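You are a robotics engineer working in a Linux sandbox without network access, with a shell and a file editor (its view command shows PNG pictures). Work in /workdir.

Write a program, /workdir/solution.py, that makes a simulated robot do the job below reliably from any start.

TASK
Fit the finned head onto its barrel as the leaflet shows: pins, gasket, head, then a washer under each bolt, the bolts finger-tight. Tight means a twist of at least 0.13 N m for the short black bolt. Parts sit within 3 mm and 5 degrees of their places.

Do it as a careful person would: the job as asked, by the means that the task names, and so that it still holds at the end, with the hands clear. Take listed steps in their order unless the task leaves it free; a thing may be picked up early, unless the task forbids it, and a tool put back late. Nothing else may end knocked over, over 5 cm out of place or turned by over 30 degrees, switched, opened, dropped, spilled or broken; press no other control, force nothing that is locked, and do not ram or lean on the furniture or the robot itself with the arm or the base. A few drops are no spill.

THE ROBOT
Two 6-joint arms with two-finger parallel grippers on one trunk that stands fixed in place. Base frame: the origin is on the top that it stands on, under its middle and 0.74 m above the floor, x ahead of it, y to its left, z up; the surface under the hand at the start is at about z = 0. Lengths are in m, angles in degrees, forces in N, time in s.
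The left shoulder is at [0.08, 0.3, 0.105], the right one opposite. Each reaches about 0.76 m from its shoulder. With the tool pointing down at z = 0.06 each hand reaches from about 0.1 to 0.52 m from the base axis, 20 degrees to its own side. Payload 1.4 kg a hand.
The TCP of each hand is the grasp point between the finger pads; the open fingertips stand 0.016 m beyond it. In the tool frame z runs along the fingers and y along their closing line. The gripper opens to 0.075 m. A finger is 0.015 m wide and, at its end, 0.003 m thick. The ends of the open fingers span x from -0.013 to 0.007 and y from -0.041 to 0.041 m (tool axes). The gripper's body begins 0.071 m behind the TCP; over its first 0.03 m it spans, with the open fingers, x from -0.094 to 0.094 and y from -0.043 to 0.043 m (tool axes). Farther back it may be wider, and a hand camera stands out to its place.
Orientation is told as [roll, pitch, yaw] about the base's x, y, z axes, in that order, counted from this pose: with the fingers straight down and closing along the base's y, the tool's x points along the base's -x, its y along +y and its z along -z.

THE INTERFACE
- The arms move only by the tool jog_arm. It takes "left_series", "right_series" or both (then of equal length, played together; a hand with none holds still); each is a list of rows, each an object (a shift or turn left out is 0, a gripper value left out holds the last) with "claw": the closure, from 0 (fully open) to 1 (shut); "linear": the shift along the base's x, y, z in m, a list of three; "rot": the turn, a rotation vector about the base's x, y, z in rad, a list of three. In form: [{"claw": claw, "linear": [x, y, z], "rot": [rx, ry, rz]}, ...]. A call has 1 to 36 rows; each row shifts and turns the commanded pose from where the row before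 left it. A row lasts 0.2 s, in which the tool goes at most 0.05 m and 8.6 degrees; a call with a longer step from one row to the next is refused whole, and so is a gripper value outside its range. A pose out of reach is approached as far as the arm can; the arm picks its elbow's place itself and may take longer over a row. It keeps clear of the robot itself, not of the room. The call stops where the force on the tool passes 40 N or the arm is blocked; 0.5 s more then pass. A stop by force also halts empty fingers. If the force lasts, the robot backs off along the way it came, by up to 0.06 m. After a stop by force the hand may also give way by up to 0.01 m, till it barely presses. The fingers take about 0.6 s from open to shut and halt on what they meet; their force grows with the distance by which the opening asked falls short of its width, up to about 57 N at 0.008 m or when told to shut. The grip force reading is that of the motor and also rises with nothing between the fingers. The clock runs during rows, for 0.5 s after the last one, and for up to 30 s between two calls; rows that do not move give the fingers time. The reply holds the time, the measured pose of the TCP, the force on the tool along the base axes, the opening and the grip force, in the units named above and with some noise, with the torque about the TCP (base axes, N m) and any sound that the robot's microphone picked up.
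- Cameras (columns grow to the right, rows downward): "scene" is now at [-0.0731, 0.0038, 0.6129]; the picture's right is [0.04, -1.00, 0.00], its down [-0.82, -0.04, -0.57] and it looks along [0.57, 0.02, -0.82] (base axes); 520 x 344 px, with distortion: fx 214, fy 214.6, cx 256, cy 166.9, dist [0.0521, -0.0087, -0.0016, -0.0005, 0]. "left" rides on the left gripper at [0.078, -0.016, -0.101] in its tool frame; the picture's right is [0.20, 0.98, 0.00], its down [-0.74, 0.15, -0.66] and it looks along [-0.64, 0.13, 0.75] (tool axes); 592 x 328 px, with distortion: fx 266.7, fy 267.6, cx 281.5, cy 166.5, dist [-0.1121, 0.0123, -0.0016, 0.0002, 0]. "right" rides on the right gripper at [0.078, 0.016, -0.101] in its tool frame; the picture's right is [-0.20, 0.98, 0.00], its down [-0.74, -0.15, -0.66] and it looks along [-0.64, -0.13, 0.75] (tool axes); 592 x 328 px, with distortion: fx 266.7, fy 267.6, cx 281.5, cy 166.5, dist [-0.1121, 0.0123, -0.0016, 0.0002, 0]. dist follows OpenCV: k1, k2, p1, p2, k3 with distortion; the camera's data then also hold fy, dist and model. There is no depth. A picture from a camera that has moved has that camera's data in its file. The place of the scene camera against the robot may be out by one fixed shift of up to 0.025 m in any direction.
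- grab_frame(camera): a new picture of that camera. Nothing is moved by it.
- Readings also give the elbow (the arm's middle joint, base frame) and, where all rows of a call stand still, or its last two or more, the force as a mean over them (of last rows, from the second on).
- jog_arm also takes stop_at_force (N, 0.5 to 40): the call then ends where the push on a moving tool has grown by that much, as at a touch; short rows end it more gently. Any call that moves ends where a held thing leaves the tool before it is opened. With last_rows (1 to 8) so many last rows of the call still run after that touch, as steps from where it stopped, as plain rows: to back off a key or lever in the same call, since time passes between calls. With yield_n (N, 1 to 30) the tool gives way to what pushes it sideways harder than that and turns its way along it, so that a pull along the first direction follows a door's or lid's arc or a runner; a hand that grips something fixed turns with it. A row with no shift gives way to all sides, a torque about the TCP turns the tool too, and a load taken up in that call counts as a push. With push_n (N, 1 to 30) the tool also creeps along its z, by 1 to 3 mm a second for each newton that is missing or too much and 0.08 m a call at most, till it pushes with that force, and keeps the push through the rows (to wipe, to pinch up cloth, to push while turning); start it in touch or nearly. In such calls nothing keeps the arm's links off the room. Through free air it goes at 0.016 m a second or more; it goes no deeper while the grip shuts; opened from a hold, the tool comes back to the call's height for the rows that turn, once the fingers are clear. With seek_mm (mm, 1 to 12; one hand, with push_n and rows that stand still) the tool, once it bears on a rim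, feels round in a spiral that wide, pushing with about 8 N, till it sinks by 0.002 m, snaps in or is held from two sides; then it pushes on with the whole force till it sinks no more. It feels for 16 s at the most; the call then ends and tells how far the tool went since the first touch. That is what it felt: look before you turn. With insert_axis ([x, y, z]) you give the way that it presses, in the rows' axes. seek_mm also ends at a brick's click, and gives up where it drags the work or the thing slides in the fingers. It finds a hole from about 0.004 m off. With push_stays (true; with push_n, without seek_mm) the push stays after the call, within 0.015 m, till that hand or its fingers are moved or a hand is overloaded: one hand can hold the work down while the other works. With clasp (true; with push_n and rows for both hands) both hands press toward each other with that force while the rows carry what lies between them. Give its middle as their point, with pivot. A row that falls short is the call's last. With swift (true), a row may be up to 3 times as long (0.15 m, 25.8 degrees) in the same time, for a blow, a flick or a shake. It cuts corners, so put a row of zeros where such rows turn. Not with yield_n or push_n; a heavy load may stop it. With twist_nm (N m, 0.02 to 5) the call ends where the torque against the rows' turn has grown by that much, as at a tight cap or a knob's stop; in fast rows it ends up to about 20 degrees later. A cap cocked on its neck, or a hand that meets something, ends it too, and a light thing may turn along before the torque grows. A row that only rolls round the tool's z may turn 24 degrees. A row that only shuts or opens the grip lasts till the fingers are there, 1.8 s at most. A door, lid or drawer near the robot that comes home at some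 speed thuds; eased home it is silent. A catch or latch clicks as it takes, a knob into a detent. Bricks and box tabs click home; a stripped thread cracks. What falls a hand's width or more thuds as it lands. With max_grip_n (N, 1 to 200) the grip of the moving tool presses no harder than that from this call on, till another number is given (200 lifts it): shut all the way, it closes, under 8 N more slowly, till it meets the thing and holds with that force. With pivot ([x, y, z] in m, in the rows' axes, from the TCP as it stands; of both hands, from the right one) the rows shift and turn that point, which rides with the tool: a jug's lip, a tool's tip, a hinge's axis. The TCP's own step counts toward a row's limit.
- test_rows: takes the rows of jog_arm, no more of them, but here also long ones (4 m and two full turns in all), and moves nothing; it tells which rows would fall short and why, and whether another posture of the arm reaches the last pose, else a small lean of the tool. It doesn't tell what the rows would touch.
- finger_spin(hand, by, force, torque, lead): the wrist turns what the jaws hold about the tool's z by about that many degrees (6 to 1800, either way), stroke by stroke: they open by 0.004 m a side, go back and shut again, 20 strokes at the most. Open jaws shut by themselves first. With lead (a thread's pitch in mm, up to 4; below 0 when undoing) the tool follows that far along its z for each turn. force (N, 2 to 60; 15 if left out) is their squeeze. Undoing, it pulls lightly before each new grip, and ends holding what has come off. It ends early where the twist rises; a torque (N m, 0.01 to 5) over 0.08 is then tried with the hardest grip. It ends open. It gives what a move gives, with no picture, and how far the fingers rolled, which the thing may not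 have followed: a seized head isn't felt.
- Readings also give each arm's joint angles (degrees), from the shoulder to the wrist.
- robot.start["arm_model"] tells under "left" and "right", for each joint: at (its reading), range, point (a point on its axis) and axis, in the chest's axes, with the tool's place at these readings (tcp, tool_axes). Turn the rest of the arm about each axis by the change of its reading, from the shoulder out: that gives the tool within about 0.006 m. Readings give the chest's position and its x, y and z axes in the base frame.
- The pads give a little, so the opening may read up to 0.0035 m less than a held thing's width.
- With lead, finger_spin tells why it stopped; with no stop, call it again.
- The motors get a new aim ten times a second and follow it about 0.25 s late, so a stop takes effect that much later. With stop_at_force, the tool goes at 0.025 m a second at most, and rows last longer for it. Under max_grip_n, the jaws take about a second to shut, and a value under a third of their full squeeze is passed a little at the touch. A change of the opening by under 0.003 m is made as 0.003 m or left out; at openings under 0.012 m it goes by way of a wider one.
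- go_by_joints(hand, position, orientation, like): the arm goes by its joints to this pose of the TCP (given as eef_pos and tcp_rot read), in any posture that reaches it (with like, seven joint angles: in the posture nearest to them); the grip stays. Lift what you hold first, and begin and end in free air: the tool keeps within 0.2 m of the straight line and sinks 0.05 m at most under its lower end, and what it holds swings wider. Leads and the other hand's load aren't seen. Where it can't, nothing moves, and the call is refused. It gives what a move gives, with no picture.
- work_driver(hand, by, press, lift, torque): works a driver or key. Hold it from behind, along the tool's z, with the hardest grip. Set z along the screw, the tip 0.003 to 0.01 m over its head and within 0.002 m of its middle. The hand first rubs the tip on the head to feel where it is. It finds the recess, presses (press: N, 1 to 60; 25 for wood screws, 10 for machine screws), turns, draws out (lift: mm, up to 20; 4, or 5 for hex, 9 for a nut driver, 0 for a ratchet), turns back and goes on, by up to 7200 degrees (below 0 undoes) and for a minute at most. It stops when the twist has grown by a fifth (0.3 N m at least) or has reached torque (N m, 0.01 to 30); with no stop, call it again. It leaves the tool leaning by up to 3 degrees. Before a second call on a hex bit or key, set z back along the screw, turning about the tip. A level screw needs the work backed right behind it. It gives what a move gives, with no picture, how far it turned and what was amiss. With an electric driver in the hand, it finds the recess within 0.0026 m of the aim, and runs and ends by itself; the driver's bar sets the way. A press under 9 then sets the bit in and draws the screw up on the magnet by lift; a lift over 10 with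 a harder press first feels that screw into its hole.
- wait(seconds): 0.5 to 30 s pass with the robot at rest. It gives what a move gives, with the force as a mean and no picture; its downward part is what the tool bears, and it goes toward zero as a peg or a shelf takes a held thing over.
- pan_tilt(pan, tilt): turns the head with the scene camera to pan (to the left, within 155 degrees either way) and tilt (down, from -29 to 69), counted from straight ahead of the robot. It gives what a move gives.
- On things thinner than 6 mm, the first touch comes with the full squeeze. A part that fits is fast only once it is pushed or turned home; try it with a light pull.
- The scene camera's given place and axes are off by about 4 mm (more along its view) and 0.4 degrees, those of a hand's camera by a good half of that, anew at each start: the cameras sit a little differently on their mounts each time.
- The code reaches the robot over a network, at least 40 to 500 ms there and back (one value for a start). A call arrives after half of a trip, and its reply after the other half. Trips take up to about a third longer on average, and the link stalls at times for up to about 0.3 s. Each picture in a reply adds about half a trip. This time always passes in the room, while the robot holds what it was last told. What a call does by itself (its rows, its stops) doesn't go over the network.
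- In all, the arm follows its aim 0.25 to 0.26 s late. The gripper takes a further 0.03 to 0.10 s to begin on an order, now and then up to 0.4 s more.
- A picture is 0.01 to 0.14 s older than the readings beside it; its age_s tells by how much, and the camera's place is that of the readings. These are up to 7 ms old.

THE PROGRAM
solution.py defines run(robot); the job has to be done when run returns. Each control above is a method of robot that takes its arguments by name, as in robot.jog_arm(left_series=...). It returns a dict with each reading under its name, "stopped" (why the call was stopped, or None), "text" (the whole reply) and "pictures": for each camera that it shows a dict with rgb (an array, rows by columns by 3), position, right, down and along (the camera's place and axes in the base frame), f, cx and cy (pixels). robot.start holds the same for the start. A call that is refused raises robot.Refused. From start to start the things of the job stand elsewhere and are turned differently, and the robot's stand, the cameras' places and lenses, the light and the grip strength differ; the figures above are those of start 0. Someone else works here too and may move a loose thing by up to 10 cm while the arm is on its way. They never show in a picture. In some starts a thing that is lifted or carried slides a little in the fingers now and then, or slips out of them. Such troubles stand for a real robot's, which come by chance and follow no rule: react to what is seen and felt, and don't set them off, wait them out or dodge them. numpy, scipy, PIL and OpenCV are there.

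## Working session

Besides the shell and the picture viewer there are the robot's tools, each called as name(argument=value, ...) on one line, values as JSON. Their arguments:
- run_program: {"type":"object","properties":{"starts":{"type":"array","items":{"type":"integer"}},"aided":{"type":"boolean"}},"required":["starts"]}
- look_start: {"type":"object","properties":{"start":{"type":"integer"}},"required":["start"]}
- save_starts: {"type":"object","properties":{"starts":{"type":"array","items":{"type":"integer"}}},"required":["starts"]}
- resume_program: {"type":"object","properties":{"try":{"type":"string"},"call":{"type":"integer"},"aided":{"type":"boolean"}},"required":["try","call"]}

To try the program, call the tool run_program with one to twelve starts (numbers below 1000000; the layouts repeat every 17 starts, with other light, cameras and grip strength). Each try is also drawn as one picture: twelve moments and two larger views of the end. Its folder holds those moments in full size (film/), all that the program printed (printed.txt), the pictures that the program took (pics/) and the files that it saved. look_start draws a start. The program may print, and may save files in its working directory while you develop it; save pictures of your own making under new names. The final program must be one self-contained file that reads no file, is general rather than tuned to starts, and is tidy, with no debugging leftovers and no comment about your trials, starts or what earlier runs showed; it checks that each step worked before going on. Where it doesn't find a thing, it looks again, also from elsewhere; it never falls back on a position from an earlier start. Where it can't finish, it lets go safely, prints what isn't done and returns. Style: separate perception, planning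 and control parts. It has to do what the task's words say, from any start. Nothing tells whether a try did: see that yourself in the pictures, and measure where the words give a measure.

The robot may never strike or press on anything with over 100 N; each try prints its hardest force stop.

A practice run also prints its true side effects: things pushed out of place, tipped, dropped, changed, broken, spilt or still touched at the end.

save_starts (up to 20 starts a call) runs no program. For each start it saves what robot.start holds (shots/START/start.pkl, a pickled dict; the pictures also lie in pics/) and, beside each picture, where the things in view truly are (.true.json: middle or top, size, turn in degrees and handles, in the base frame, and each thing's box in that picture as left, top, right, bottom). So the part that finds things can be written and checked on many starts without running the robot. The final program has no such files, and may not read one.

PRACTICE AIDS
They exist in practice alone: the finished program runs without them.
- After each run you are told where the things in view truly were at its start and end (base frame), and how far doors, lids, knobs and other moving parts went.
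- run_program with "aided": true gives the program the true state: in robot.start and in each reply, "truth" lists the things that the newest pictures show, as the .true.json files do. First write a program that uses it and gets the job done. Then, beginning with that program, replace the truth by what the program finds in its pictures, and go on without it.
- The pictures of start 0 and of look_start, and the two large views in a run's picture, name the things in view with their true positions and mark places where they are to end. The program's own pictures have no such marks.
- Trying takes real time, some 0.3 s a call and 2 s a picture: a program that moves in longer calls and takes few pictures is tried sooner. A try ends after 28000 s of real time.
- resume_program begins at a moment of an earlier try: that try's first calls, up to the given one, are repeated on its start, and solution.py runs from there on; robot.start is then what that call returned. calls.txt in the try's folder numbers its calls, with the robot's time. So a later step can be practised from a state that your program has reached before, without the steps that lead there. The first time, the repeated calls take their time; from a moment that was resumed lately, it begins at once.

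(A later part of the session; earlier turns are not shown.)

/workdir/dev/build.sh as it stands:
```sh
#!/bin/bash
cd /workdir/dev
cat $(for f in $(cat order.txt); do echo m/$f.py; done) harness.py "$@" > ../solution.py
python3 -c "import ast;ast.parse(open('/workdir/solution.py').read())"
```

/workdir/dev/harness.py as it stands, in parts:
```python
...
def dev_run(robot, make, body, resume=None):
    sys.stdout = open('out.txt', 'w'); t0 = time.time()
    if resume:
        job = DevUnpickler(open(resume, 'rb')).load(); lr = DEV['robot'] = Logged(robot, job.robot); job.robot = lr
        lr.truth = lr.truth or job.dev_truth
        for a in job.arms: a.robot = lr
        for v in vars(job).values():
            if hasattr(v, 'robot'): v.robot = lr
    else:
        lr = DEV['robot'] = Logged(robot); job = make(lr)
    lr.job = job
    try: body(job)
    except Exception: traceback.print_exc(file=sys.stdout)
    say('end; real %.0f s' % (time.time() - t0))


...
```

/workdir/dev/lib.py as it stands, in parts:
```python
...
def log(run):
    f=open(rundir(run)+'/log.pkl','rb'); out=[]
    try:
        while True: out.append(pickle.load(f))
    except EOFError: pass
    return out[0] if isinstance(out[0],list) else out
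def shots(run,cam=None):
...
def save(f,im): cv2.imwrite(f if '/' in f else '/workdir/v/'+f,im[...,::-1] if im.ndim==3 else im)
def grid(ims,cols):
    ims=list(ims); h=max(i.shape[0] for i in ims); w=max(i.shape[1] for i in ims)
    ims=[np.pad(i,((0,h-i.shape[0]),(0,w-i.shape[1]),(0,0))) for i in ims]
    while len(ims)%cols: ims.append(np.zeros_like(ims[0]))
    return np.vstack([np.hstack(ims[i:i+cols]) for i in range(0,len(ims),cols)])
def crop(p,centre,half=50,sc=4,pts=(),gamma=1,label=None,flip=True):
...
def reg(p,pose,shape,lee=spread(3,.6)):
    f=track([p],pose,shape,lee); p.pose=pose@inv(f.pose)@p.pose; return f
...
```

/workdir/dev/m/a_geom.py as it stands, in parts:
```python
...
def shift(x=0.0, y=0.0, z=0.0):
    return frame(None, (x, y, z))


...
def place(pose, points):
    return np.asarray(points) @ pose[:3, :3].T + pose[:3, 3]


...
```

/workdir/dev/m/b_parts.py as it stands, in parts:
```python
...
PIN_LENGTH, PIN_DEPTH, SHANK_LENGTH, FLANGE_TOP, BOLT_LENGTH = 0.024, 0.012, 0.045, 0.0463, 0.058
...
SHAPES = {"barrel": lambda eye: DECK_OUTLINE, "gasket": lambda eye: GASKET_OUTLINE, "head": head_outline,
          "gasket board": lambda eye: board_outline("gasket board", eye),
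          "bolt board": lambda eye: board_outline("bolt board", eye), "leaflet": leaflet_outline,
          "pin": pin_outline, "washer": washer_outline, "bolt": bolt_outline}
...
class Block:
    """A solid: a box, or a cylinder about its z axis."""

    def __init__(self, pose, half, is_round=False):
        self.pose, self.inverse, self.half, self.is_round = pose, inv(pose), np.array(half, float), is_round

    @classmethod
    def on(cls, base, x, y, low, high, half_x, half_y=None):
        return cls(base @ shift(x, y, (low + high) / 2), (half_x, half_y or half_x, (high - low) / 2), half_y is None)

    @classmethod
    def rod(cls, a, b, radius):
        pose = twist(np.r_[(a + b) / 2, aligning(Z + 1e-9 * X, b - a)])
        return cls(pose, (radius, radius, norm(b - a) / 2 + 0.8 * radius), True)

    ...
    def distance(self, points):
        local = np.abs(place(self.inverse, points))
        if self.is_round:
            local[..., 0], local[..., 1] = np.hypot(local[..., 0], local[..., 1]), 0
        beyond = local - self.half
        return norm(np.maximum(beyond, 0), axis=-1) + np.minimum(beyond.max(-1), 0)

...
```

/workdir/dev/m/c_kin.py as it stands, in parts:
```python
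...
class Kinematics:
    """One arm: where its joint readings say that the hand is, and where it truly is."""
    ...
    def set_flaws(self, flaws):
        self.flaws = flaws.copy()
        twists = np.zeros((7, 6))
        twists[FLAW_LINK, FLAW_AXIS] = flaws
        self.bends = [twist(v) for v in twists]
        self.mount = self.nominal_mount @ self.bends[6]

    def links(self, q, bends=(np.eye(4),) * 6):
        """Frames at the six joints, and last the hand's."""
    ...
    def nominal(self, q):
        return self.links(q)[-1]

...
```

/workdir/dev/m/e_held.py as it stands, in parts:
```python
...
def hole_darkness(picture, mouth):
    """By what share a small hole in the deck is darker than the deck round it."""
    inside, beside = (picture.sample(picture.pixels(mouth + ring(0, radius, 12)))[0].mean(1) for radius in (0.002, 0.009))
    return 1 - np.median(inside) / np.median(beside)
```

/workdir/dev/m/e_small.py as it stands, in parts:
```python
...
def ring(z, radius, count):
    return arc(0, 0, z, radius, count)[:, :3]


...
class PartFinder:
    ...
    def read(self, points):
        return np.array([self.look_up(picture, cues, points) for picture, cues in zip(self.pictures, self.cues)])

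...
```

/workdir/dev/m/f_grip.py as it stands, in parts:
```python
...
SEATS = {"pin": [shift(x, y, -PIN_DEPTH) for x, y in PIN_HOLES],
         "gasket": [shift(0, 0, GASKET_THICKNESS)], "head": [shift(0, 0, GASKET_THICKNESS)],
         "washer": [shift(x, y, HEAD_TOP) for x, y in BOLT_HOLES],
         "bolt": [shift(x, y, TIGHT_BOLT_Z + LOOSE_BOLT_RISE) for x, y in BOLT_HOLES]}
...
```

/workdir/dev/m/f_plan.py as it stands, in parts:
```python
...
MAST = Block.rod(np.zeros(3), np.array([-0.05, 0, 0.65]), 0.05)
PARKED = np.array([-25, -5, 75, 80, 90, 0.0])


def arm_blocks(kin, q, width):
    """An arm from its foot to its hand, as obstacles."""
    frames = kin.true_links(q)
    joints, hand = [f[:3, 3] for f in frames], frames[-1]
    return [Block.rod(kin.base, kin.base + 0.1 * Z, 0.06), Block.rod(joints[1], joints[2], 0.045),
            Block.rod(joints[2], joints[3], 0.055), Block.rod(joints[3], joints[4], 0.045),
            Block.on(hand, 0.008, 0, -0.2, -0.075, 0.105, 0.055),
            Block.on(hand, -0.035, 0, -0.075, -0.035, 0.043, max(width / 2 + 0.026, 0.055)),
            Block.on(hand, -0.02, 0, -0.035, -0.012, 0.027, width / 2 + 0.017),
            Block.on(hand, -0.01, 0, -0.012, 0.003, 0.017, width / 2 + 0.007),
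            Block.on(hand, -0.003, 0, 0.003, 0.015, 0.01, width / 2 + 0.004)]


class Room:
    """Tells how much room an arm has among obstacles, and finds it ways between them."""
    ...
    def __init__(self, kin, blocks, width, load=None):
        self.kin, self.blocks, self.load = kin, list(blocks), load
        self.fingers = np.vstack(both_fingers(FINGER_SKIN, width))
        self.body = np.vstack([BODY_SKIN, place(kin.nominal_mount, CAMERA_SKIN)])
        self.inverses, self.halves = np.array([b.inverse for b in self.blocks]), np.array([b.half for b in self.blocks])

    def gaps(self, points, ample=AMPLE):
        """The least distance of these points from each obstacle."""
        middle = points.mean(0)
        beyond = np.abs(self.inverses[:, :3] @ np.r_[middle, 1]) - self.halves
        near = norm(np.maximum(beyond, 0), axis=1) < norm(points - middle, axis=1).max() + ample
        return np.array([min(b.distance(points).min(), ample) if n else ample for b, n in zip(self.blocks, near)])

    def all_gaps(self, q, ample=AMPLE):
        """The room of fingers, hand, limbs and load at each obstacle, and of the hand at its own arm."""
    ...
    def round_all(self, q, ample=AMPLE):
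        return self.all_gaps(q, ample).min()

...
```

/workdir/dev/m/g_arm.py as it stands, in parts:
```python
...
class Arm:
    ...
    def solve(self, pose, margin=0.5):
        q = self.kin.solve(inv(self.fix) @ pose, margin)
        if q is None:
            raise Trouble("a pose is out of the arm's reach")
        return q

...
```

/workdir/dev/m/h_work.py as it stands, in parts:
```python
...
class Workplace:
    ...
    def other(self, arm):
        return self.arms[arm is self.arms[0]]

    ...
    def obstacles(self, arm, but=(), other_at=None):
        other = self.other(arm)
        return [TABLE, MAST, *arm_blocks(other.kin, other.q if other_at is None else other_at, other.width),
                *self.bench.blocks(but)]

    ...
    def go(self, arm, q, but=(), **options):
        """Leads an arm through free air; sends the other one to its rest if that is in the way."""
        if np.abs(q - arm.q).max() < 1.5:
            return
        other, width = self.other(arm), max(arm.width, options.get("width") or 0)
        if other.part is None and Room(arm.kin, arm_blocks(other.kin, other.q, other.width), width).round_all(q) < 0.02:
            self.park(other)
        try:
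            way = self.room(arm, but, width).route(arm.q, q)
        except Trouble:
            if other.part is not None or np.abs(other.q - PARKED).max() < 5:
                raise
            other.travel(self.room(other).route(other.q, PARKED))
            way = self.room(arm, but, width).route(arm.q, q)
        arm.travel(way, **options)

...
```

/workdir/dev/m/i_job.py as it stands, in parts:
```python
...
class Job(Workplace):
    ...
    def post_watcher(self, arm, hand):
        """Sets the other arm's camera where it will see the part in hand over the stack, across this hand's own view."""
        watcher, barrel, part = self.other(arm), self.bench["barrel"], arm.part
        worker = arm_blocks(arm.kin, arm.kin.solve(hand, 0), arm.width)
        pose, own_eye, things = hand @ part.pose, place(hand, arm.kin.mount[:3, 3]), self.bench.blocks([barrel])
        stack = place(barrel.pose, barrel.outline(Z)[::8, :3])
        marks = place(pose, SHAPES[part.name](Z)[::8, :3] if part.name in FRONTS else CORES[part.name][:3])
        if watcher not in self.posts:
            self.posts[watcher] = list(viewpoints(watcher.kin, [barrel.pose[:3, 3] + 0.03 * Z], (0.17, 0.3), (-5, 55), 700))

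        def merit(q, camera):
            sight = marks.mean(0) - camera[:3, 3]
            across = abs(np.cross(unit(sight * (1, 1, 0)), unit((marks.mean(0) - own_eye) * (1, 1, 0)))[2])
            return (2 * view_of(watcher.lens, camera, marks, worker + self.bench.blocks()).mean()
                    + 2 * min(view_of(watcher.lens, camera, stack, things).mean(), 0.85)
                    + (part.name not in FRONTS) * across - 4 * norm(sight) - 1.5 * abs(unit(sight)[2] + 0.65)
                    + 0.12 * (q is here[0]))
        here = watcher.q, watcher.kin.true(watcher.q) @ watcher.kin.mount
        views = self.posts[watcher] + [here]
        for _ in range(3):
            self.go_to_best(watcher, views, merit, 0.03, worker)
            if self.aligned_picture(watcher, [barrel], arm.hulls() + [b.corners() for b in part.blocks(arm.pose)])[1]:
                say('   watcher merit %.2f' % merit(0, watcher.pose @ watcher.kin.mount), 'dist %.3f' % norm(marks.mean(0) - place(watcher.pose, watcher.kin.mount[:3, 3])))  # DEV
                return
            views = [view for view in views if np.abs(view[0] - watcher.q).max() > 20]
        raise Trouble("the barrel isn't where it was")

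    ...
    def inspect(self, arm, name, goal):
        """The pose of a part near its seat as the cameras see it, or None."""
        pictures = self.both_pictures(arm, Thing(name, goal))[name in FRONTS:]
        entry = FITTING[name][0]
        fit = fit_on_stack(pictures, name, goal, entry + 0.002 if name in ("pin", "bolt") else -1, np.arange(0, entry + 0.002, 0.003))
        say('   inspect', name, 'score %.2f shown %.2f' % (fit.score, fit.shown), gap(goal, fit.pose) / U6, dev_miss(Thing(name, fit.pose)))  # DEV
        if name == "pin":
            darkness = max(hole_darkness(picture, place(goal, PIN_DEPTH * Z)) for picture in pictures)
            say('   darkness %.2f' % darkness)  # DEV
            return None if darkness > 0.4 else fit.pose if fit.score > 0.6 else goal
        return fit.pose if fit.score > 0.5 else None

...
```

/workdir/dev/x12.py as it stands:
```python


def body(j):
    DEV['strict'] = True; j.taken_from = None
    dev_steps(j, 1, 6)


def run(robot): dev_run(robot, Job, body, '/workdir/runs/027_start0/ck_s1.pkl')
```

```bash
cd /workdir/dev; python3 - <<'E'
s=open('harness.py').read()
s=s.replace("""        for v in vars(job).values():
            if hasattr(v, 'robot'): v.robot = lr
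""","")
open('harness.py','w').write(s)
E
./build.sh x12.py
```

```text
(no output)
```

resume_program(try="027_start0", call=78, aided=true)

```text
start 0: the program ran to its end; ended at 246 s after 44 calls; force stops 0; side effects: hj gasket is still touched; picture: runs/029_start0/film.png
truly, at the start (base frame, m): finned cylinder barrel middle [0.321, 0.064, 0.045], turned -163.0 degrees; locating pin middle [0.311, 0.442, 0.012], turned -25.0 degrees; locating pin middle [0.44, 0.215, 0.02], turned 163.0 degrees; copper head gasket middle [0.379, 0.336, 0.023], turned -89.0 degrees; finned cylinder head middle [0.279, -0.151, 0.036], turned 166.0 degrees; thick washer middle [0.313, -0.247, 0.018], turned -90.0 degrees; thick washer middle [0.313, -0.297, 0.018], turned -90.0 degrees; thick washer middle [0.373, -0.247, 0.018], turned -90.0 degrees; thick washer middle [0.373, -0.297, 0.018], turned -90.0 degrees; short black bolt middle [0.443, -0.116, 0.037], turned -90.0 degrees; short black bolt middle [0.443, -0.166, 0.037], turned -90.0 degrees; short black bolt middle [0.425, -0.31, 0.016], turned 56.0 degrees; short black bolt middle [0.54, -0.212, 0.008], turned 44.0 degrees; gasket board middle [0.378, 0.301, 0.011], turned -89.0 degrees; bolt board middle [0.368, -0.191, 0.019], turned -90.0 degrees; leaflet middle [0.609, 0.106, 0.133], turned -89.0 degrees
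truly, at the end (base frame, m): finned cylinder barrel middle [0.321, 0.064, 0.045], turned -163.0 degrees; locating pin middle [0.277, 0.059, 0.09], turned -98.0 degrees; locating pin middle [0.359, 0.085, 0.09], turned 142.0 degrees; copper head gasket middle [0.32, 0.075, 0.141], turned -160.0 degrees; finned cylinder head middle [0.279, -0.151, 0.036], turned 166.0 degrees; thick washer middle [0.313, -0.247, 0.018], turned -90.0 degrees; thick washer middle [0.313, -0.297, 0.018], turned -90.0 degrees; thick washer middle [0.373, -0.247, 0.018], turned -90.0 degrees; thick washer middle [0.373, -0.297, 0.018], turned -90.0 degrees; short black bolt middle [0.443, -0.116, 0.037], turned -90.0 degrees; short black bolt middle [0.443, -0.166, 0.037], turned -90.0 degrees; short black bolt middle [0.425, -0.31, 0.016], turned 56.0 degrees; short black bolt middle [0.54, -0.212, 0.008], turned 44.0 degrees; bolt board middle [0.368, -0.191, 0.019], turned -90.0 degrees; gasket board middle [0.378, 0.301, 0.011], turned -89.0 degrees; leaflet middle [0.609, 0.106, 0.133], turned -89.0 degrees
```

```bash
cd /workdir; cut -c1-200 runs/029*/out.txt | tail -90
```

```text
[78 0s c0] ===== 1 pin 1
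[78 0s c0] PLAN pin left cost 0.1  at [449.47 215.85  19.99] tilt 25 -> 25
[80 172s c1]    look pin trust 0.73 [-0.11  0.11  0.08] {vs true [ 1.7 -0.9 -0.2] tilt 0}
[82 175s c1]    look pin trust 0.91 [-0.15 -0.17  0.14] {vs true [ 1.6 -1.  -0.1] tilt 0}
[87 184s c1]    at grip [ 0.35 -0.2   0.45  0.24  0.32 -0.15] F [0.1 0.  0.1]
[88 186s c1]    gripped 0.0087
[91 193s c2]    watcher merit 3.28 dist 0.300
[94 197s c2]    measure pin score 0.80 shown 0.35 [ 0.14 -0.26  0.93 -0.09 -0.35  0.01] {vs true [-0.1 -0.4  1. ] tilt 0}
[99 205s c2]    register 1 172 score 0.57 [ 0.17 -0.4  -0.06  0.39 -0.24  0.27]
[100 205s c2]    miss [-0.2  -0.27 -0.11  0.57 -1.25 -1.52] {vs true [ 0.2 -0.4  0.6] tilt 1}
[101 209s c2]    lowered to 0.1 F [-3.2  0.8  1.7] [0.11 0.01] 0.0087
[106 214s c2]    inspect pin score 0.48 shown 1.00 [ 1.08 -0.35 -0.59  0.18  0.18  0.  ] {vs true [ 1.9 -1.2 -0.6] tilt 0}
[106 214s c2]    darkness 0.38
[107 216s c2] CHECKPOINT s2 call 107
[107 216s c2] ===== 2 gasket 0
[107 216s c2] PLAN gasket left cost 0.7  at [398.53 337.47  24.19] tilt 10 -> 10
[109 220s c2]    look gasket score 0.91 shown 0.94 [ 0.13 -0.24  0.74  0.05  0.19 -0.06]
[111 223s c2]    look gasket score 0.87 shown 0.93 [ 0.04  0.08 -0.49  0.28 -0.12  0.01]
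[117 233s c2]    at grip [ 0.39 -0.16  0.03  0.34  0.63 -0.56] F [-0.8 -0.4  0.3]
[118 236s c2]    gripped 0.0291
[121 242s c3]    watcher merit 1.62 dist 0.302
trying again, because the arm was stopped on its way
Traceback (most recent call last):
  File "solution.py", line 2282, in install
    part = self.fit_in(plan)
  File "solution.py", line 2207, in fit_in
    self.go(arm, arm.kin.solve(hand(entry + 0.022), 0), speed=0.5 if part.name == "head" else 0.7)
    ~~~~~~~^^^^^^^^^^^^^^^^^^^^^^^^^^^^^^^^^^^^^^^^^^^^^^^^^^^^^^^^^^^^^^^^^^^^^^^^^^^^^^^^^^^^^^^
  File "solution.py", line 1753, in go
    arm.travel(way, **options)
    ~~~~~~~~~~^^^^^^^^^^^^^^^^
  File "solution.py", line 1629, in travel
    raise Trouble("the arm was stopped on its way")
<run_path>.Trouble: the arm was stopped on its way
Traceback (most recent call last):
  File "solution.py", line 2282, in install
    part = self.fit_in(plan)
  File "solution.py", line 2207, in fit_in
    self.go(arm, arm.kin.solve(hand(entry + 0.022), 0), speed=0.5 if part.name == "head" else 0.7)
    ~~~~~~~^^^^^^^^^^^^^^^^^^^^^^^^^^^^^^^^^^^^^^^^^^^^^^^^^^^^^^^^^^^^^^^^^^^^^^^^^^^^^^^^^^^^^^^
  File "solution.py", line 1753, in go
    arm.travel(way, **options)
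    ~~~~~~~~~~^^^^^^^^^^^^^^^^
  File "solution.py", line 1629, in travel
    raise Trouble("the arm was stopped on its way")
<run_path>.Trouble: the arm was stopped on its way

During handling of the above exception, another exception occurred:

Traceback (most recent call last):
  File "solution.py", line 2421, in dev_run
    try: body(job)
         ~~~~^^^^^
  File "solution.py", line 2452, in body
    dev_steps(j, 1, 6)
    ~~~~~~~~~^^^^^^^^^
  File "solution.py", line 2446, in dev_steps
    else: j.install(n, SEATS[n][k])
          ~~~~~~~~~^^^^^^^^^^^^^^^^
  File "solution.py", line 2285, in install
    DEV.get('strict') and traceback.print_exc(file=sys.stdout); assert not DEV.get('strict')  # DEV
                                                                       ^^^^^^^^^^^^^^^^^^^^^
AssertionError
[122 246s c3] end; real 59 s
```

```bash
cd /workdir/dev; rm -f ../v/a.png; cat > t1.py <<'E'
exec(open('lib.py').read())
L=log('029')
for name,k,r,x in L[1:]:
    if x['n']==122: print(r['text'][:900]); print(len(k['left_series'])); print(x['left'][0], x['left'][3])
S={p.n:p for p in shots('029')}
ims=[]
for n in (105,106):
    p=S[n]
    b=[t for t in p.x['things'] if t[0]=='barrel'][0][1]
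    c=place(b@SEATS['pin'][1],(0,0,.012)); print(hole_darkness(p,c))
    ims.append(crop(p,c,(32,32),5,gamma=0.8,pts=[c+ring(0,.002,12),c+ring(0,.009,12)]))
save('a.png',np.vstack([grid(ims+[np.zeros((320,272,3),np.uint8)],3)[:,:592],S[121].rgb[::-1,::-1]]))
E
python3 t1.py
```

```text
time_s: 246.3
left_eef_pos: [0.286, 0.0629, 0.1508]
left_tcp_rot: [-0.7, -12.0, -72.4]
left_wrist_force: [-1.0, 0.4, -1.3]
left_wrist_torque: [-0.01, 0.05, 0.03]
left_gripper_width: 0.029
left_gripper_force: 30.2
left_joint angles: [46.7, 11.5, 0.0, 85.1, 72.9, 84.2, -25.3]
left_elbow: [0.11, 0.2472, 0.3641]
left hand out of reach, approached as far as the arm can: row 17 (row 17: the arm would meet the other arm; short by 0.006 m and 1.0 degrees)
right_eef_pos: [0.3477, -0.0772, 0.2118]
right_tcp_rot: [-4.8, -36.3, 108.2]
right_wrist_force: [-0.3, -0.4, -1.0]
right_wrist_torque: [-0.03, 0.0, -0.01]
right_gripper_width: 0.026
right_gripper_force: 0.0
right_joint angles: [28.4, 12.8, 0.0, 72.2, 81.9, 55.5, -74.2]
right_elbow: [0.1291, -0.2629, 0.362]
left joints allow a turn about the tool's z of: [90.0, -150.0]
chest position: [0.0001, -0.0001, 0.1049]
chest axes: [[1.0, 0.0, 0.0], [0.0,
23
[ 0.76 15.81 93.5  63.56 90.28  0.86] [ 46.9   13.33  85.36  73.35  84.25 -26.02]
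0.11836207
0.39324415
```

View /workdir/v/a.png

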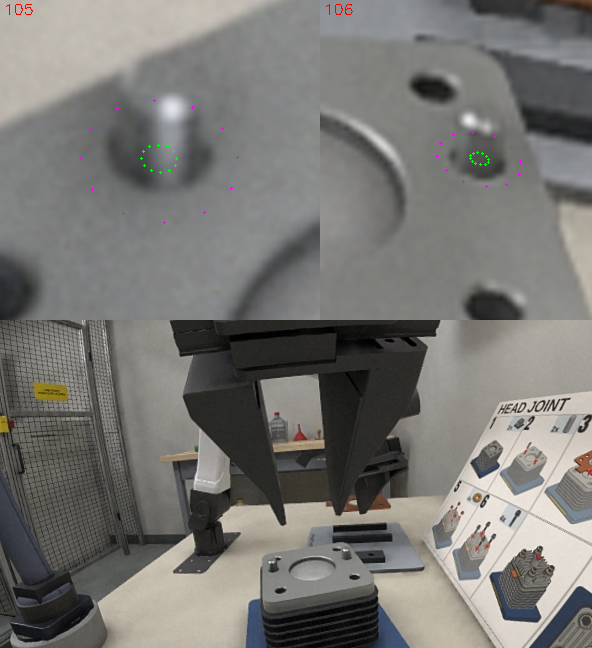

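```bash
cd /workdir/dev; cat > t1.py <<'E'
exec(open('lib.py').read())
L=log('029')
K={s:Kinematics(s) for s in ('left','right')}
name,k,r,x=[l for l in L[1:] if l[3]['n']==122][0]
q={s:np.delete(r[s+'_joint angles'],2) for s in K}
for s in K: K[s].set_flaws(x[s][1])
for s,o in (('left','right'),('right','left')):
    R=Room(K[s],arm_blocks(K[o],q[o],.028),.028)
    print(s,(R.all_gaps(q[s],.2)[:27]*1e3).reshape(3,-1).round())
    print(K[s].nominal(q[s]))
for s in K: print(np.array([f[:3,3] for f in K[s].links(q[s])])*1e3)
E
python3 t1.py; sed -n 1,125p m/c_kin.py
```

```text
left [[200. 200. 200. 159. 118.  80.  73.  75.  79.]
 [200. 200. 148. 121.  76.  43.  44.  52.  64.]
 [200. 200. 127. 117.  63.  60.  85. 105. 119.]]
[[-0.29  0.95  0.05  0.29]
 [ 0.93  0.3  -0.2   0.06]
 [-0.21 -0.01 -0.98  0.15]
 [ 0.    0.    0.    1.  ]]
right [[200. 200. 104.  75.  55.  67.  96. 116. 132.]
 [200. 200.  76.  67.  57. 101. 150. 180. 200.]
 [200. 200. 119. 122. 113. 152. 198. 200. 200.]]
[[ 0.25 -0.96 -0.11  0.35]
 [-0.76 -0.26  0.59 -0.08]
 [-0.59 -0.07 -0.8   0.21]
 [ 0.    0.    0.    1.  ]]
[[ 60.   300.     0.  ]
 [ 73.72 285.44 105.  ]
 [109.81 247.14 363.7 ]
 [281.45  65.   395.14]
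 [290.74  55.14 322.09]
 [290.74  55.14 322.09]
 [286.19  62.82 150.78]]
[[  60.   -300.      0.  ]
 [  77.59 -290.49  105.  ]
 [ 129.04 -262.67  362.44]
 [ 339.14 -149.07  443.56]
 [ 353.95 -141.06  371.2 ]
 [ 353.95 -141.06  371.2 ]
 [ 347.64  -77.38  212.04]]


# ---------------------------------------------------------------- kinematics

FINGERS_DOWN = turn(1, 180)
LOWER = np.array([-148, -88, 2, -88, 2, -118.0])
UPPER = np.array([173, 118, 175, 88, 178, 118.0])
UPPER_ARM, FOREARM, WRIST = (0, 0, 0.264), (-0.06, 0, 0.245), (0, 0, -0.0743)
HAND = (-0.044, 0, -0.1658)

# How the true arm differs from its readings: link, axis of the twist, mean, deviation.
# Link 6 is the mount of the hand's camera.
FLAWS = [(0, 0, 8, 14), (0, 1, 0, 5), (0, 2, -1.5, 3), (0, 3, 0, 0.2), (0, 4, -1.05, 0.4),
         (0, 5, 0, 1.0), (1, 4, 0.2, 0.5), (1, 5, -0.1, 0.4), (2, 2, 0, 0.5), (2, 3, 0.1, 0.2),
         (2, 4, 0.9, 1.2), (3, 4, 0, 1.8), (4, 3, 0, 1.5), (4, 4, 1.2, 2.0), (5, 4, 0, 0.15),
         (5, 5, 0, 2.3), (6, 0, 0, 1.8), (6, 1, 0, 1.5), (6, 2, 0, 3), (6, 3, 0, 0.15),
         (6, 4, 0, 0.15), (6, 5, 0, 0.15)]
FLAW_LINK, FLAW_AXIS = np.array(FLAWS)[:, :2].astype(int).T
FLAW_MEAN, FLAW_SPREAD = np.array(FLAWS)[:, 2:].T * np.where(FLAW_AXIS < 3, MM, DEG)
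BACKLASH = np.array([0.13, 0, 0, 0.03, 0.03, 0.05])


def tool_pose(point, heading, tilt):
    """Hand at a point, its fingers tilted from straight down towards a heading."""
    return upright(*point, heading) @ turn(1, -tilt) @ FINGERS_DOWN


class Kinematics:
    """One arm: where its joint readings say that the hand is, and where it truly is."""

    def __init__(self, side):
        self.sign = s = 1 if side == "left" else -1
        self.base = np.array([0.06, 0.3 * s, 0.0])
        axes = [[0.203 * s, -0.7384, -0.6431], [0.9792, 0.153 * s, 0.1333 * s], [0, -0.6568, 0.7541]]
        self.nominal_mount = frame(Rotation.from_matrix(axes).as_matrix(), (0.0781, -0.0162 * s, -0.1002))
        self.set_flaws(FLAW_MEAN)

    def set_flaws(self, flaws):
        self.flaws = flaws.copy()
        twists = np.zeros((7, 6))
        twists[FLAW_LINK, FLAW_AXIS] = flaws
        self.bends = [twist(v) for v in twists]
        self.mount = self.nominal_mount @ self.bends[6]

    def links(self, q, bends=(np.eye(4),) * 6):
        """Frames at the six joints, and last the hand's."""
        s = self.sign
        steps = (turn(2, -s * q[0]) @ shift(0.02, 0, 0.105), turn(1, q[1]) @ shift(*UPPER_ARM),
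                 turn(1, q[2]) @ shift(*FOREARM), turn(1, q[3] - 180) @ shift(*WRIST),
                 turn(0, s * (q[4] - 90)), turn(2, s * q[5]) @ shift(*HAND) @ FINGERS_DOWN)
        pose, frames = shift(*self.base), []
        for bend, step in zip(bends, steps):
            frames.append(pose @ bend)
            pose = frames[-1] @ step
        return frames + [pose]

    def nominal(self, q):
        return self.links(q)[-1]

    def axes(self, frames):
        s = self.sign
        return np.array([f[:3, k] * w for f, k, w in zip(frames, (2, 1, 1, 1, 0, 2), (-s, 1, 1, 1, s, s))])

    def slopes(self, q, at=(0, 0, 0)):
        """Shift of a point on the hand, and the hand's turn, for one degree at each joint."""
        frames = self.links(q)
        axes, origins = self.axes(frames), np.array([f[:3, 3] for f in frames[:6]])
        return np.c_[np.cross(axes, place(frames[-1], at) - origins), axes].T * DEG

    def levers(self, frames, point):
        """Lever of a weight at this point about each joint."""
        axes, reach = self.axes(frames), point - np.array([f[:3, 3] for f in frames[:6]])
        return reach[:, 0] * axes[:, 1] - reach[:, 1] * axes[:, 0]

    def torques(self, q):
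        """What the arm's own weight asks of each joint, in N m."""
        frames = self.links(q)
        joints = [f[:3, 3] for f in frames]
        weights = (((joints[1] + joints[2]) / 2, 11.8, 1), ((joints[2] + joints[3]) / 2, 9.8, 2),
                   (joints[4], 4.4, 3), (place(frames[-1], (-0.03, 0, -0.11)), 9.3, 5))
        return sum(weight * self.levers(frames, point) * (np.arange(6) <= last) for point, weight, last in weights)

    def sag(self, q):
        """How far the hand's weight turns each joint beyond its reading."""
        frames = self.links(q)
        lever = self.levers(frames, place(frames[-1], (-0.04, 0, -0.12)))
        return (np.array([0, 0.65, 0, 0.6, 0, 0]) * lever + np.array([0, 0, 0, 0.18, 0.2, 0]) * np.tanh(lever / 0.01)
                - np.array([0, 0, 0, 0, 0.13, 0]) * np.sin(2 * q * DEG))

    def true_links(self, q):
        return self.links(q + self.sag(q), self.bends)

    def true(self, q):
        return self.true_links(q)[-1]

    def solve_nominal(self, pose):
        s = self.sign
        rot = (pose @ FINGERS_DOWN)[:3, :3]
        wrist = pose[:3, 3] - rot @ HAND - self.base - 0.105 * Z
        azimuth = np.arctan2(wrist[1], wrist[0]) / DEG
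        local = turn(2, -azimuth)[:3, :3] @ rot
        roll = -np.arcsin(np.clip(local[1, 2], -1, 1)) / DEG
        pitch = np.arctan2(local[0, 2], local[2, 2])
        spin = np.arctan2(local[1, 0], local[1, 1]) / DEG
        r = np.hypot(wrist[0], wrist[1]) - 0.02 - WRIST[2] * np.sin(pitch)
        z = wrist[2] - WRIST[2] * np.cos(pitch)
        a, b = norm(UPPER_ARM), norm(FOREARM)
        cosine = (r * r + z * z - a * a - b * b) / (2 * a * b)
        if abs(cosine) > 0.97:
            return None
        bend = np.arccos(cosine)
        q2 = (np.arctan2(r, z) - np.arctan2(b * np.sin(bend), a + b * cosine)) / DEG
        q3 = (bend + np.arctan2(-FOREARM[0], FOREARM[2])) / DEG
        return np.array([-s * azimuth, q2, q3, pitch / DEG + 180 - q2 - q3, 90 + s * roll, s * spin])

    def solve(self, pose, margin=2.5, rounds=3):
        """Joint readings at which the hand truly has this pose, or None."""
        q = self.solve_nominal(pose)
        for _ in range(rounds):
            if q is None or (q < LOWER - 15).any() or (q > UPPER + 15).any():
                return None
            q = self.solve_nominal(self.nominal(q) @ inv(self.true(q)) @ pose)
        if q is None or (q < LOWER + margin).any() or (q > UPPER - margin).any():
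            return None
        return q
```

```bash
cd /workdir/dev; python3 - <<'E'
s=open('m/f_plan.py').read()
s=s.replace('''def arm_blocks(kin, q, width):
    """An arm from its foot to its hand, as obstacles."""''','''def arm_blocks(kin, q, width, margin=0.0):
    """An arm from its foot to its hand, as obstacles."""''')
s=s.replace('''    return [Block.rod(kin.base, kin.base + 0.1 * Z, 0.06), Block.rod(joints[1], joints[2], 0.045),
            Block.rod(joints[2], joints[3], 0.055), Block.rod(joints[3], joints[4], 0.045),
            Block.on(hand, 0.008, 0, -0.2, -0.075, 0.105, 0.055),
            Block.on(hand, -0.035, 0, -0.075, -0.035, 0.043, max(width / 2 + 0.026, 0.055)),
            Block.on(hand, -0.02, 0, -0.035, -0.012, 0.027, width / 2 + 0.017),
            Block.on(hand, -0.01, 0, -0.012, 0.003, 0.017, width / 2 + 0.007),
            Block.on(hand, -0.003, 0, 0.003, 0.015, 0.01, width / 2 + 0.004)]
''','''    blocks = [Block.rod(kin.base, kin.base + 0.1 * Z, 0.06), Block.rod(joints[1], joints[2], 0.045),
              Block.rod(joints[2], joints[3], 0.055), Block.rod(joints[3], joints[4], 0.045),
              Block.on(hand, 0.008, 0, -0.2, -0.075, 0.105, 0.055),
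              Block.on(hand, -0.035, 0, -0.075, -0.035, 0.043, max(width / 2 + 0.026, 0.055)),
              Block.on(hand, -0.02, 0, -0.035, -0.012, 0.027, width / 2 + 0.017),
              Block.on(hand, -0.01, 0, -0.012, 0.003, 0.017, width / 2 + 0.007),
              Block.on(hand, -0.003, 0, 0.003, 0.015, 0.01, width / 2 + 0.004)]
    for block in blocks:
        block.margin = margin
    return blocks
''')
s=s.replace("PARKED = np.array([-25, -5, 75, 80, 90, 0.0])","PARKED = np.array([-25, -5, 75, 80, 90, 0.0])\nARMS_APART = 0.038     # the robot itself stops arms that come too near each other")
s=s.replace("norm(points - middle, axis=1).max() + ample\n        return np.array([min(b.distance(points).min(), ample) if","norm(points - middle, axis=1).max() + ample + self.margins\n        return np.array([min(b.distance(points).min() - b.margin, ample) if")
s=s.replace("np.array([b.half for b in self.blocks])\n","np.array([b.half for b in self.blocks])\n        self.margins = np.array([b.margin for b in self.blocks])\n")
open('m/f_plan.py','w').write(s)
s=open('m/b_parts.py').read()
s=s.replace('''    """A solid: a box, or a cylinder about its z axis."""
''','''    """A solid: a box, or a cylinder about its z axis. An arm has to keep a margin from it."""
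    margin = 0.0
''')
open('m/b_parts.py','w').write(s)
s=open('m/h_work.py').read()
s=s.replace("other.q if other_at is None else other_at, other.width),","other.q if other_at is None else other_at, other.width, ARMS_APART),")
s=s.replace("arm_blocks(other.kin, other.q, other.width), width).round_all(q) < 0.02","arm_blocks(other.kin, other.q, other.width, ARMS_APART), width).round_all(q) < 0.015")
open('m/h_work.py','w').write(s)
s=open('m/i_job.py').read()
s=s.replace("""        worker = arm_blocks(arm.kin, arm.kin.solve(hand, 0), arm.width)
""","""        worker, raised = (arm_blocks(arm.kin, arm.kin.solve(shift(0, 0, up) @ hand, 0), arm.width, ARMS_APART) for up in (0, 0.025))
""").replace("merit, 0.03, worker)","merit, 0.027, worker + raised)")
s=s.replace("darkness = max(hole_darkness(picture, place(goal, PIN_DEPTH * Z)) for picture in pictures)","darkness = np.mean([hole_darkness(picture, place(goal, PIN_DEPTH * Z)) for picture in pictures])")
open('m/i_job.py','w').write(s)
E
cat > t1.py <<'E'
exec(open('lib.py').read())
S={p.n:p for p in shots('027')}
for n,k in ((65,0),(66,0),(76,0),(77,0),(93,1),(94,1),(121,1),(122,1)):
    p=S[n]; b=[t for t in p.x['things'] if t[0]=='barrel'][0][1]
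    reg(p,b,SHAPES['barrel'])
    print(n,hole_darkness(p,place(b@SEATS['pin'][k],(0,0,.012))))
E
python3 t1.py
sed -i 's/dev_steps(j, 1, 6)/dev_steps(j, 2, 6)/; s/027_start0\/ck_s1/029_start0\/ck_s2/' x12.py; ./build.sh x12.py
```

```text
65 0.73543155
66 0.6714643
76 0.1938811
77 0.42750502
93 0.6966295
94 0.77208376
121 0.08115989
122 0.36009228
```

resume_program(try="029_start0", call=107, aided=true)

```text
start 0: the program ran to its end; ended at 273 s after 32 calls; force stops 0; side effects: none; picture: runs/030_start0/film.png
truly, at the start (base frame, m): finned cylinder barrel middle [0.321, 0.064, 0.045], turned -163.0 degrees; locating pin middle [0.311, 0.442, 0.012], turned -25.0 degrees; locating pin middle [0.44, 0.215, 0.02], turned 163.0 degrees; copper head gasket middle [0.379, 0.336, 0.023], turned -89.0 degrees; finned cylinder head middle [0.279, -0.151, 0.036], turned 166.0 degrees; thick washer middle [0.313, -0.247, 0.018], turned -90.0 degrees; thick washer middle [0.313, -0.297, 0.018], turned -90.0 degrees; thick washer middle [0.373, -0.247, 0.018], turned -90.0 degrees; thick washer middle [0.373, -0.297, 0.018], turned -90.0 degrees; short black bolt middle [0.443, -0.116, 0.037], turned -90.0 degrees; short black bolt middle [0.443, -0.166, 0.037], turned -90.0 degrees; short black bolt middle [0.425, -0.31, 0.016], turned 56.0 degrees; short black bolt middle [0.54, -0.212, 0.008], turned 44.0 degrees; gasket board middle [0.378, 0.301, 0.011], turned -89.0 degrees; bolt board middle [0.368, -0.191, 0.019], turned -90.0 degrees; leaflet middle [0.609, 0.106, 0.133], turned -89.0 degrees
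truly, at the end (base frame, m): finned cylinder barrel middle [0.321, 0.064, 0.045], turned -163.0 degrees; locating pin middle [0.277, 0.059, 0.09], turned -98.0 degrees; locating pin middle [0.36, 0.084, 0.09], turned 142.0 degrees; copper head gasket middle [0.318, 0.075, 0.091], turned -163.0 degrees; finned cylinder head middle [0.279, -0.151, 0.036], turned 166.0 degrees; thick washer middle [0.313, -0.247, 0.018], turned -90.0 degrees; thick washer middle [0.313, -0.297, 0.018], turned -90.0 degrees; thick washer middle [0.373, -0.247, 0.018], turned -90.0 degrees; thick washer middle [0.373, -0.297, 0.018], turned -90.0 degrees; short black bolt middle [0.443, -0.116, 0.037], turned -90.0 degrees; short black bolt middle [0.443, -0.166, 0.037], turned -90.0 degrees; short black bolt middle [0.425, -0.31, 0.016], turned 56.0 degrees; short black bolt middle [0.54, -0.212, 0.008], turned 44.0 degrees; gasket board middle [0.378, 0.301, 0.011], turned -89.0 degrees; bolt board middle [0.368, -0.191, 0.019], turned -90.0 degrees; leaflet middle [0.609, 0.106, 0.133], turned -89.0 degrees
```

```bash
cd /workdir; cut -c1-200 runs/030*/out.txt | tail -90
```

```text
[107 0s c0] ===== 2 gasket 0
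[107 0s c0] PLAN gasket left cost 0.7  at [398.53 337.47  24.19] tilt 10 -> 10
[109 220s c1]    look gasket score 0.90 shown 0.94 [ 0.21 -0.08  0.59  0.14  0.31 -0.02]
[111 223s c1]    look gasket score 0.90 shown 0.93 [ 0.04  0.02 -0.29  0.17 -0.11 -0.03]
[115 230s c1]    at grip [-0.09 -0.06 -0.06  0.41  0.73 -0.23] F [ 0.6 -0.2 -0.6]
[116 232s c1]    gripped 0.0293
[119 240s c2]    watcher merit 0.77 dist 0.289
[123 252s c2]    own fit 0.65 0.79 [ 0.25 -1.92 -0.14  0.75 -0.82  2.51]
[123 252s c2]    measure gasket score 0.00 shown 0.00 [ 0. -0.  0.  0.  0. -0.] {vs true [ 1.1 -0.9  0.4] tilt 1}
[130 261s c2]    own fit 0.71 0.79 [ 0.04 -0.34  0.39 -0.06 -0.3   0.32]
[130 261s c2]    measure gasket score 0.00 shown 0.00 [ 0.  0.  0.  0.  0. -0.] {vs true [ 0.5 -0.9  1.1] tilt 1}
[130 261s c2]    miss [ 0.22 -0.56 -0.56  0.2  -1.03 -0.28] {vs true [ 0.5 -0.9  1.1] tilt 1}
[133 263s c2]    own fit 0.71 0.79 [ 0.05 -0.07  0.04 -0.05  0.    0.03]
[133 263s c2]    measure gasket score 0.00 shown 0.00 [ 0. -0.  0.  0.  0. -0.] {vs true [-0.2 -1.1  0.3] tilt 1}
[133 263s c2]    miss [-0.07 -0.34 -0.73  0.15 -0.99 -0.15] {vs true [-0.2 -1.1  0.3] tilt 1}
[134 266s c2]    lowered to 6.1 F [-1.8  1.8  2. ] [ 1.31 -0.01] 0.0293
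[139 272s c2]    inspect gasket score 0.00 shown 0.00 [0. 0. 0. 0. 0. 0.] {vs true [-0.2 -0.5  0. ] tilt 0}
trying again, because the gasket isn't on its seat
Traceback (most recent call last):
  File "solution.py", line 2427, in dev_run
    try: body(job)
         ~~~~^^^^^
  File "solution.py", line 2458, in body
    dev_steps(j, 2, 6)
    ~~~~~~~~~^^^^^^^^^
  File "solution.py", line 2452, in dev_steps
    else: j.install(n, SEATS[n][k])
          ~~~~~~~~~^^^^^^^^^^^^^^^^
  File "solution.py", line 2301, in install
    assert not DEV.get('strict')  # DEV
           ^^^^^^^^^^^^^^^^^^^^^
AssertionError
[139 272s c2] end; real 50 s
```

```bash
cd /workdir/dev; rm -f ../v/a.png; cat > t1.py <<'E'
exec(open('lib.py').read())
S=[p for p in shots('030')]
ims=[]
for p in S:
    if p.n in (119,122,123,129,130,138,139):
        im=p.rgb[::-1,::-1].copy(); cv2.putText(im,str(p.n),(3,14),0,.5,(255,0,0),1); ims.append(im)
save('a.png',grid(ims,3))
E
python3 t1.py
```

```text
(no output)
```

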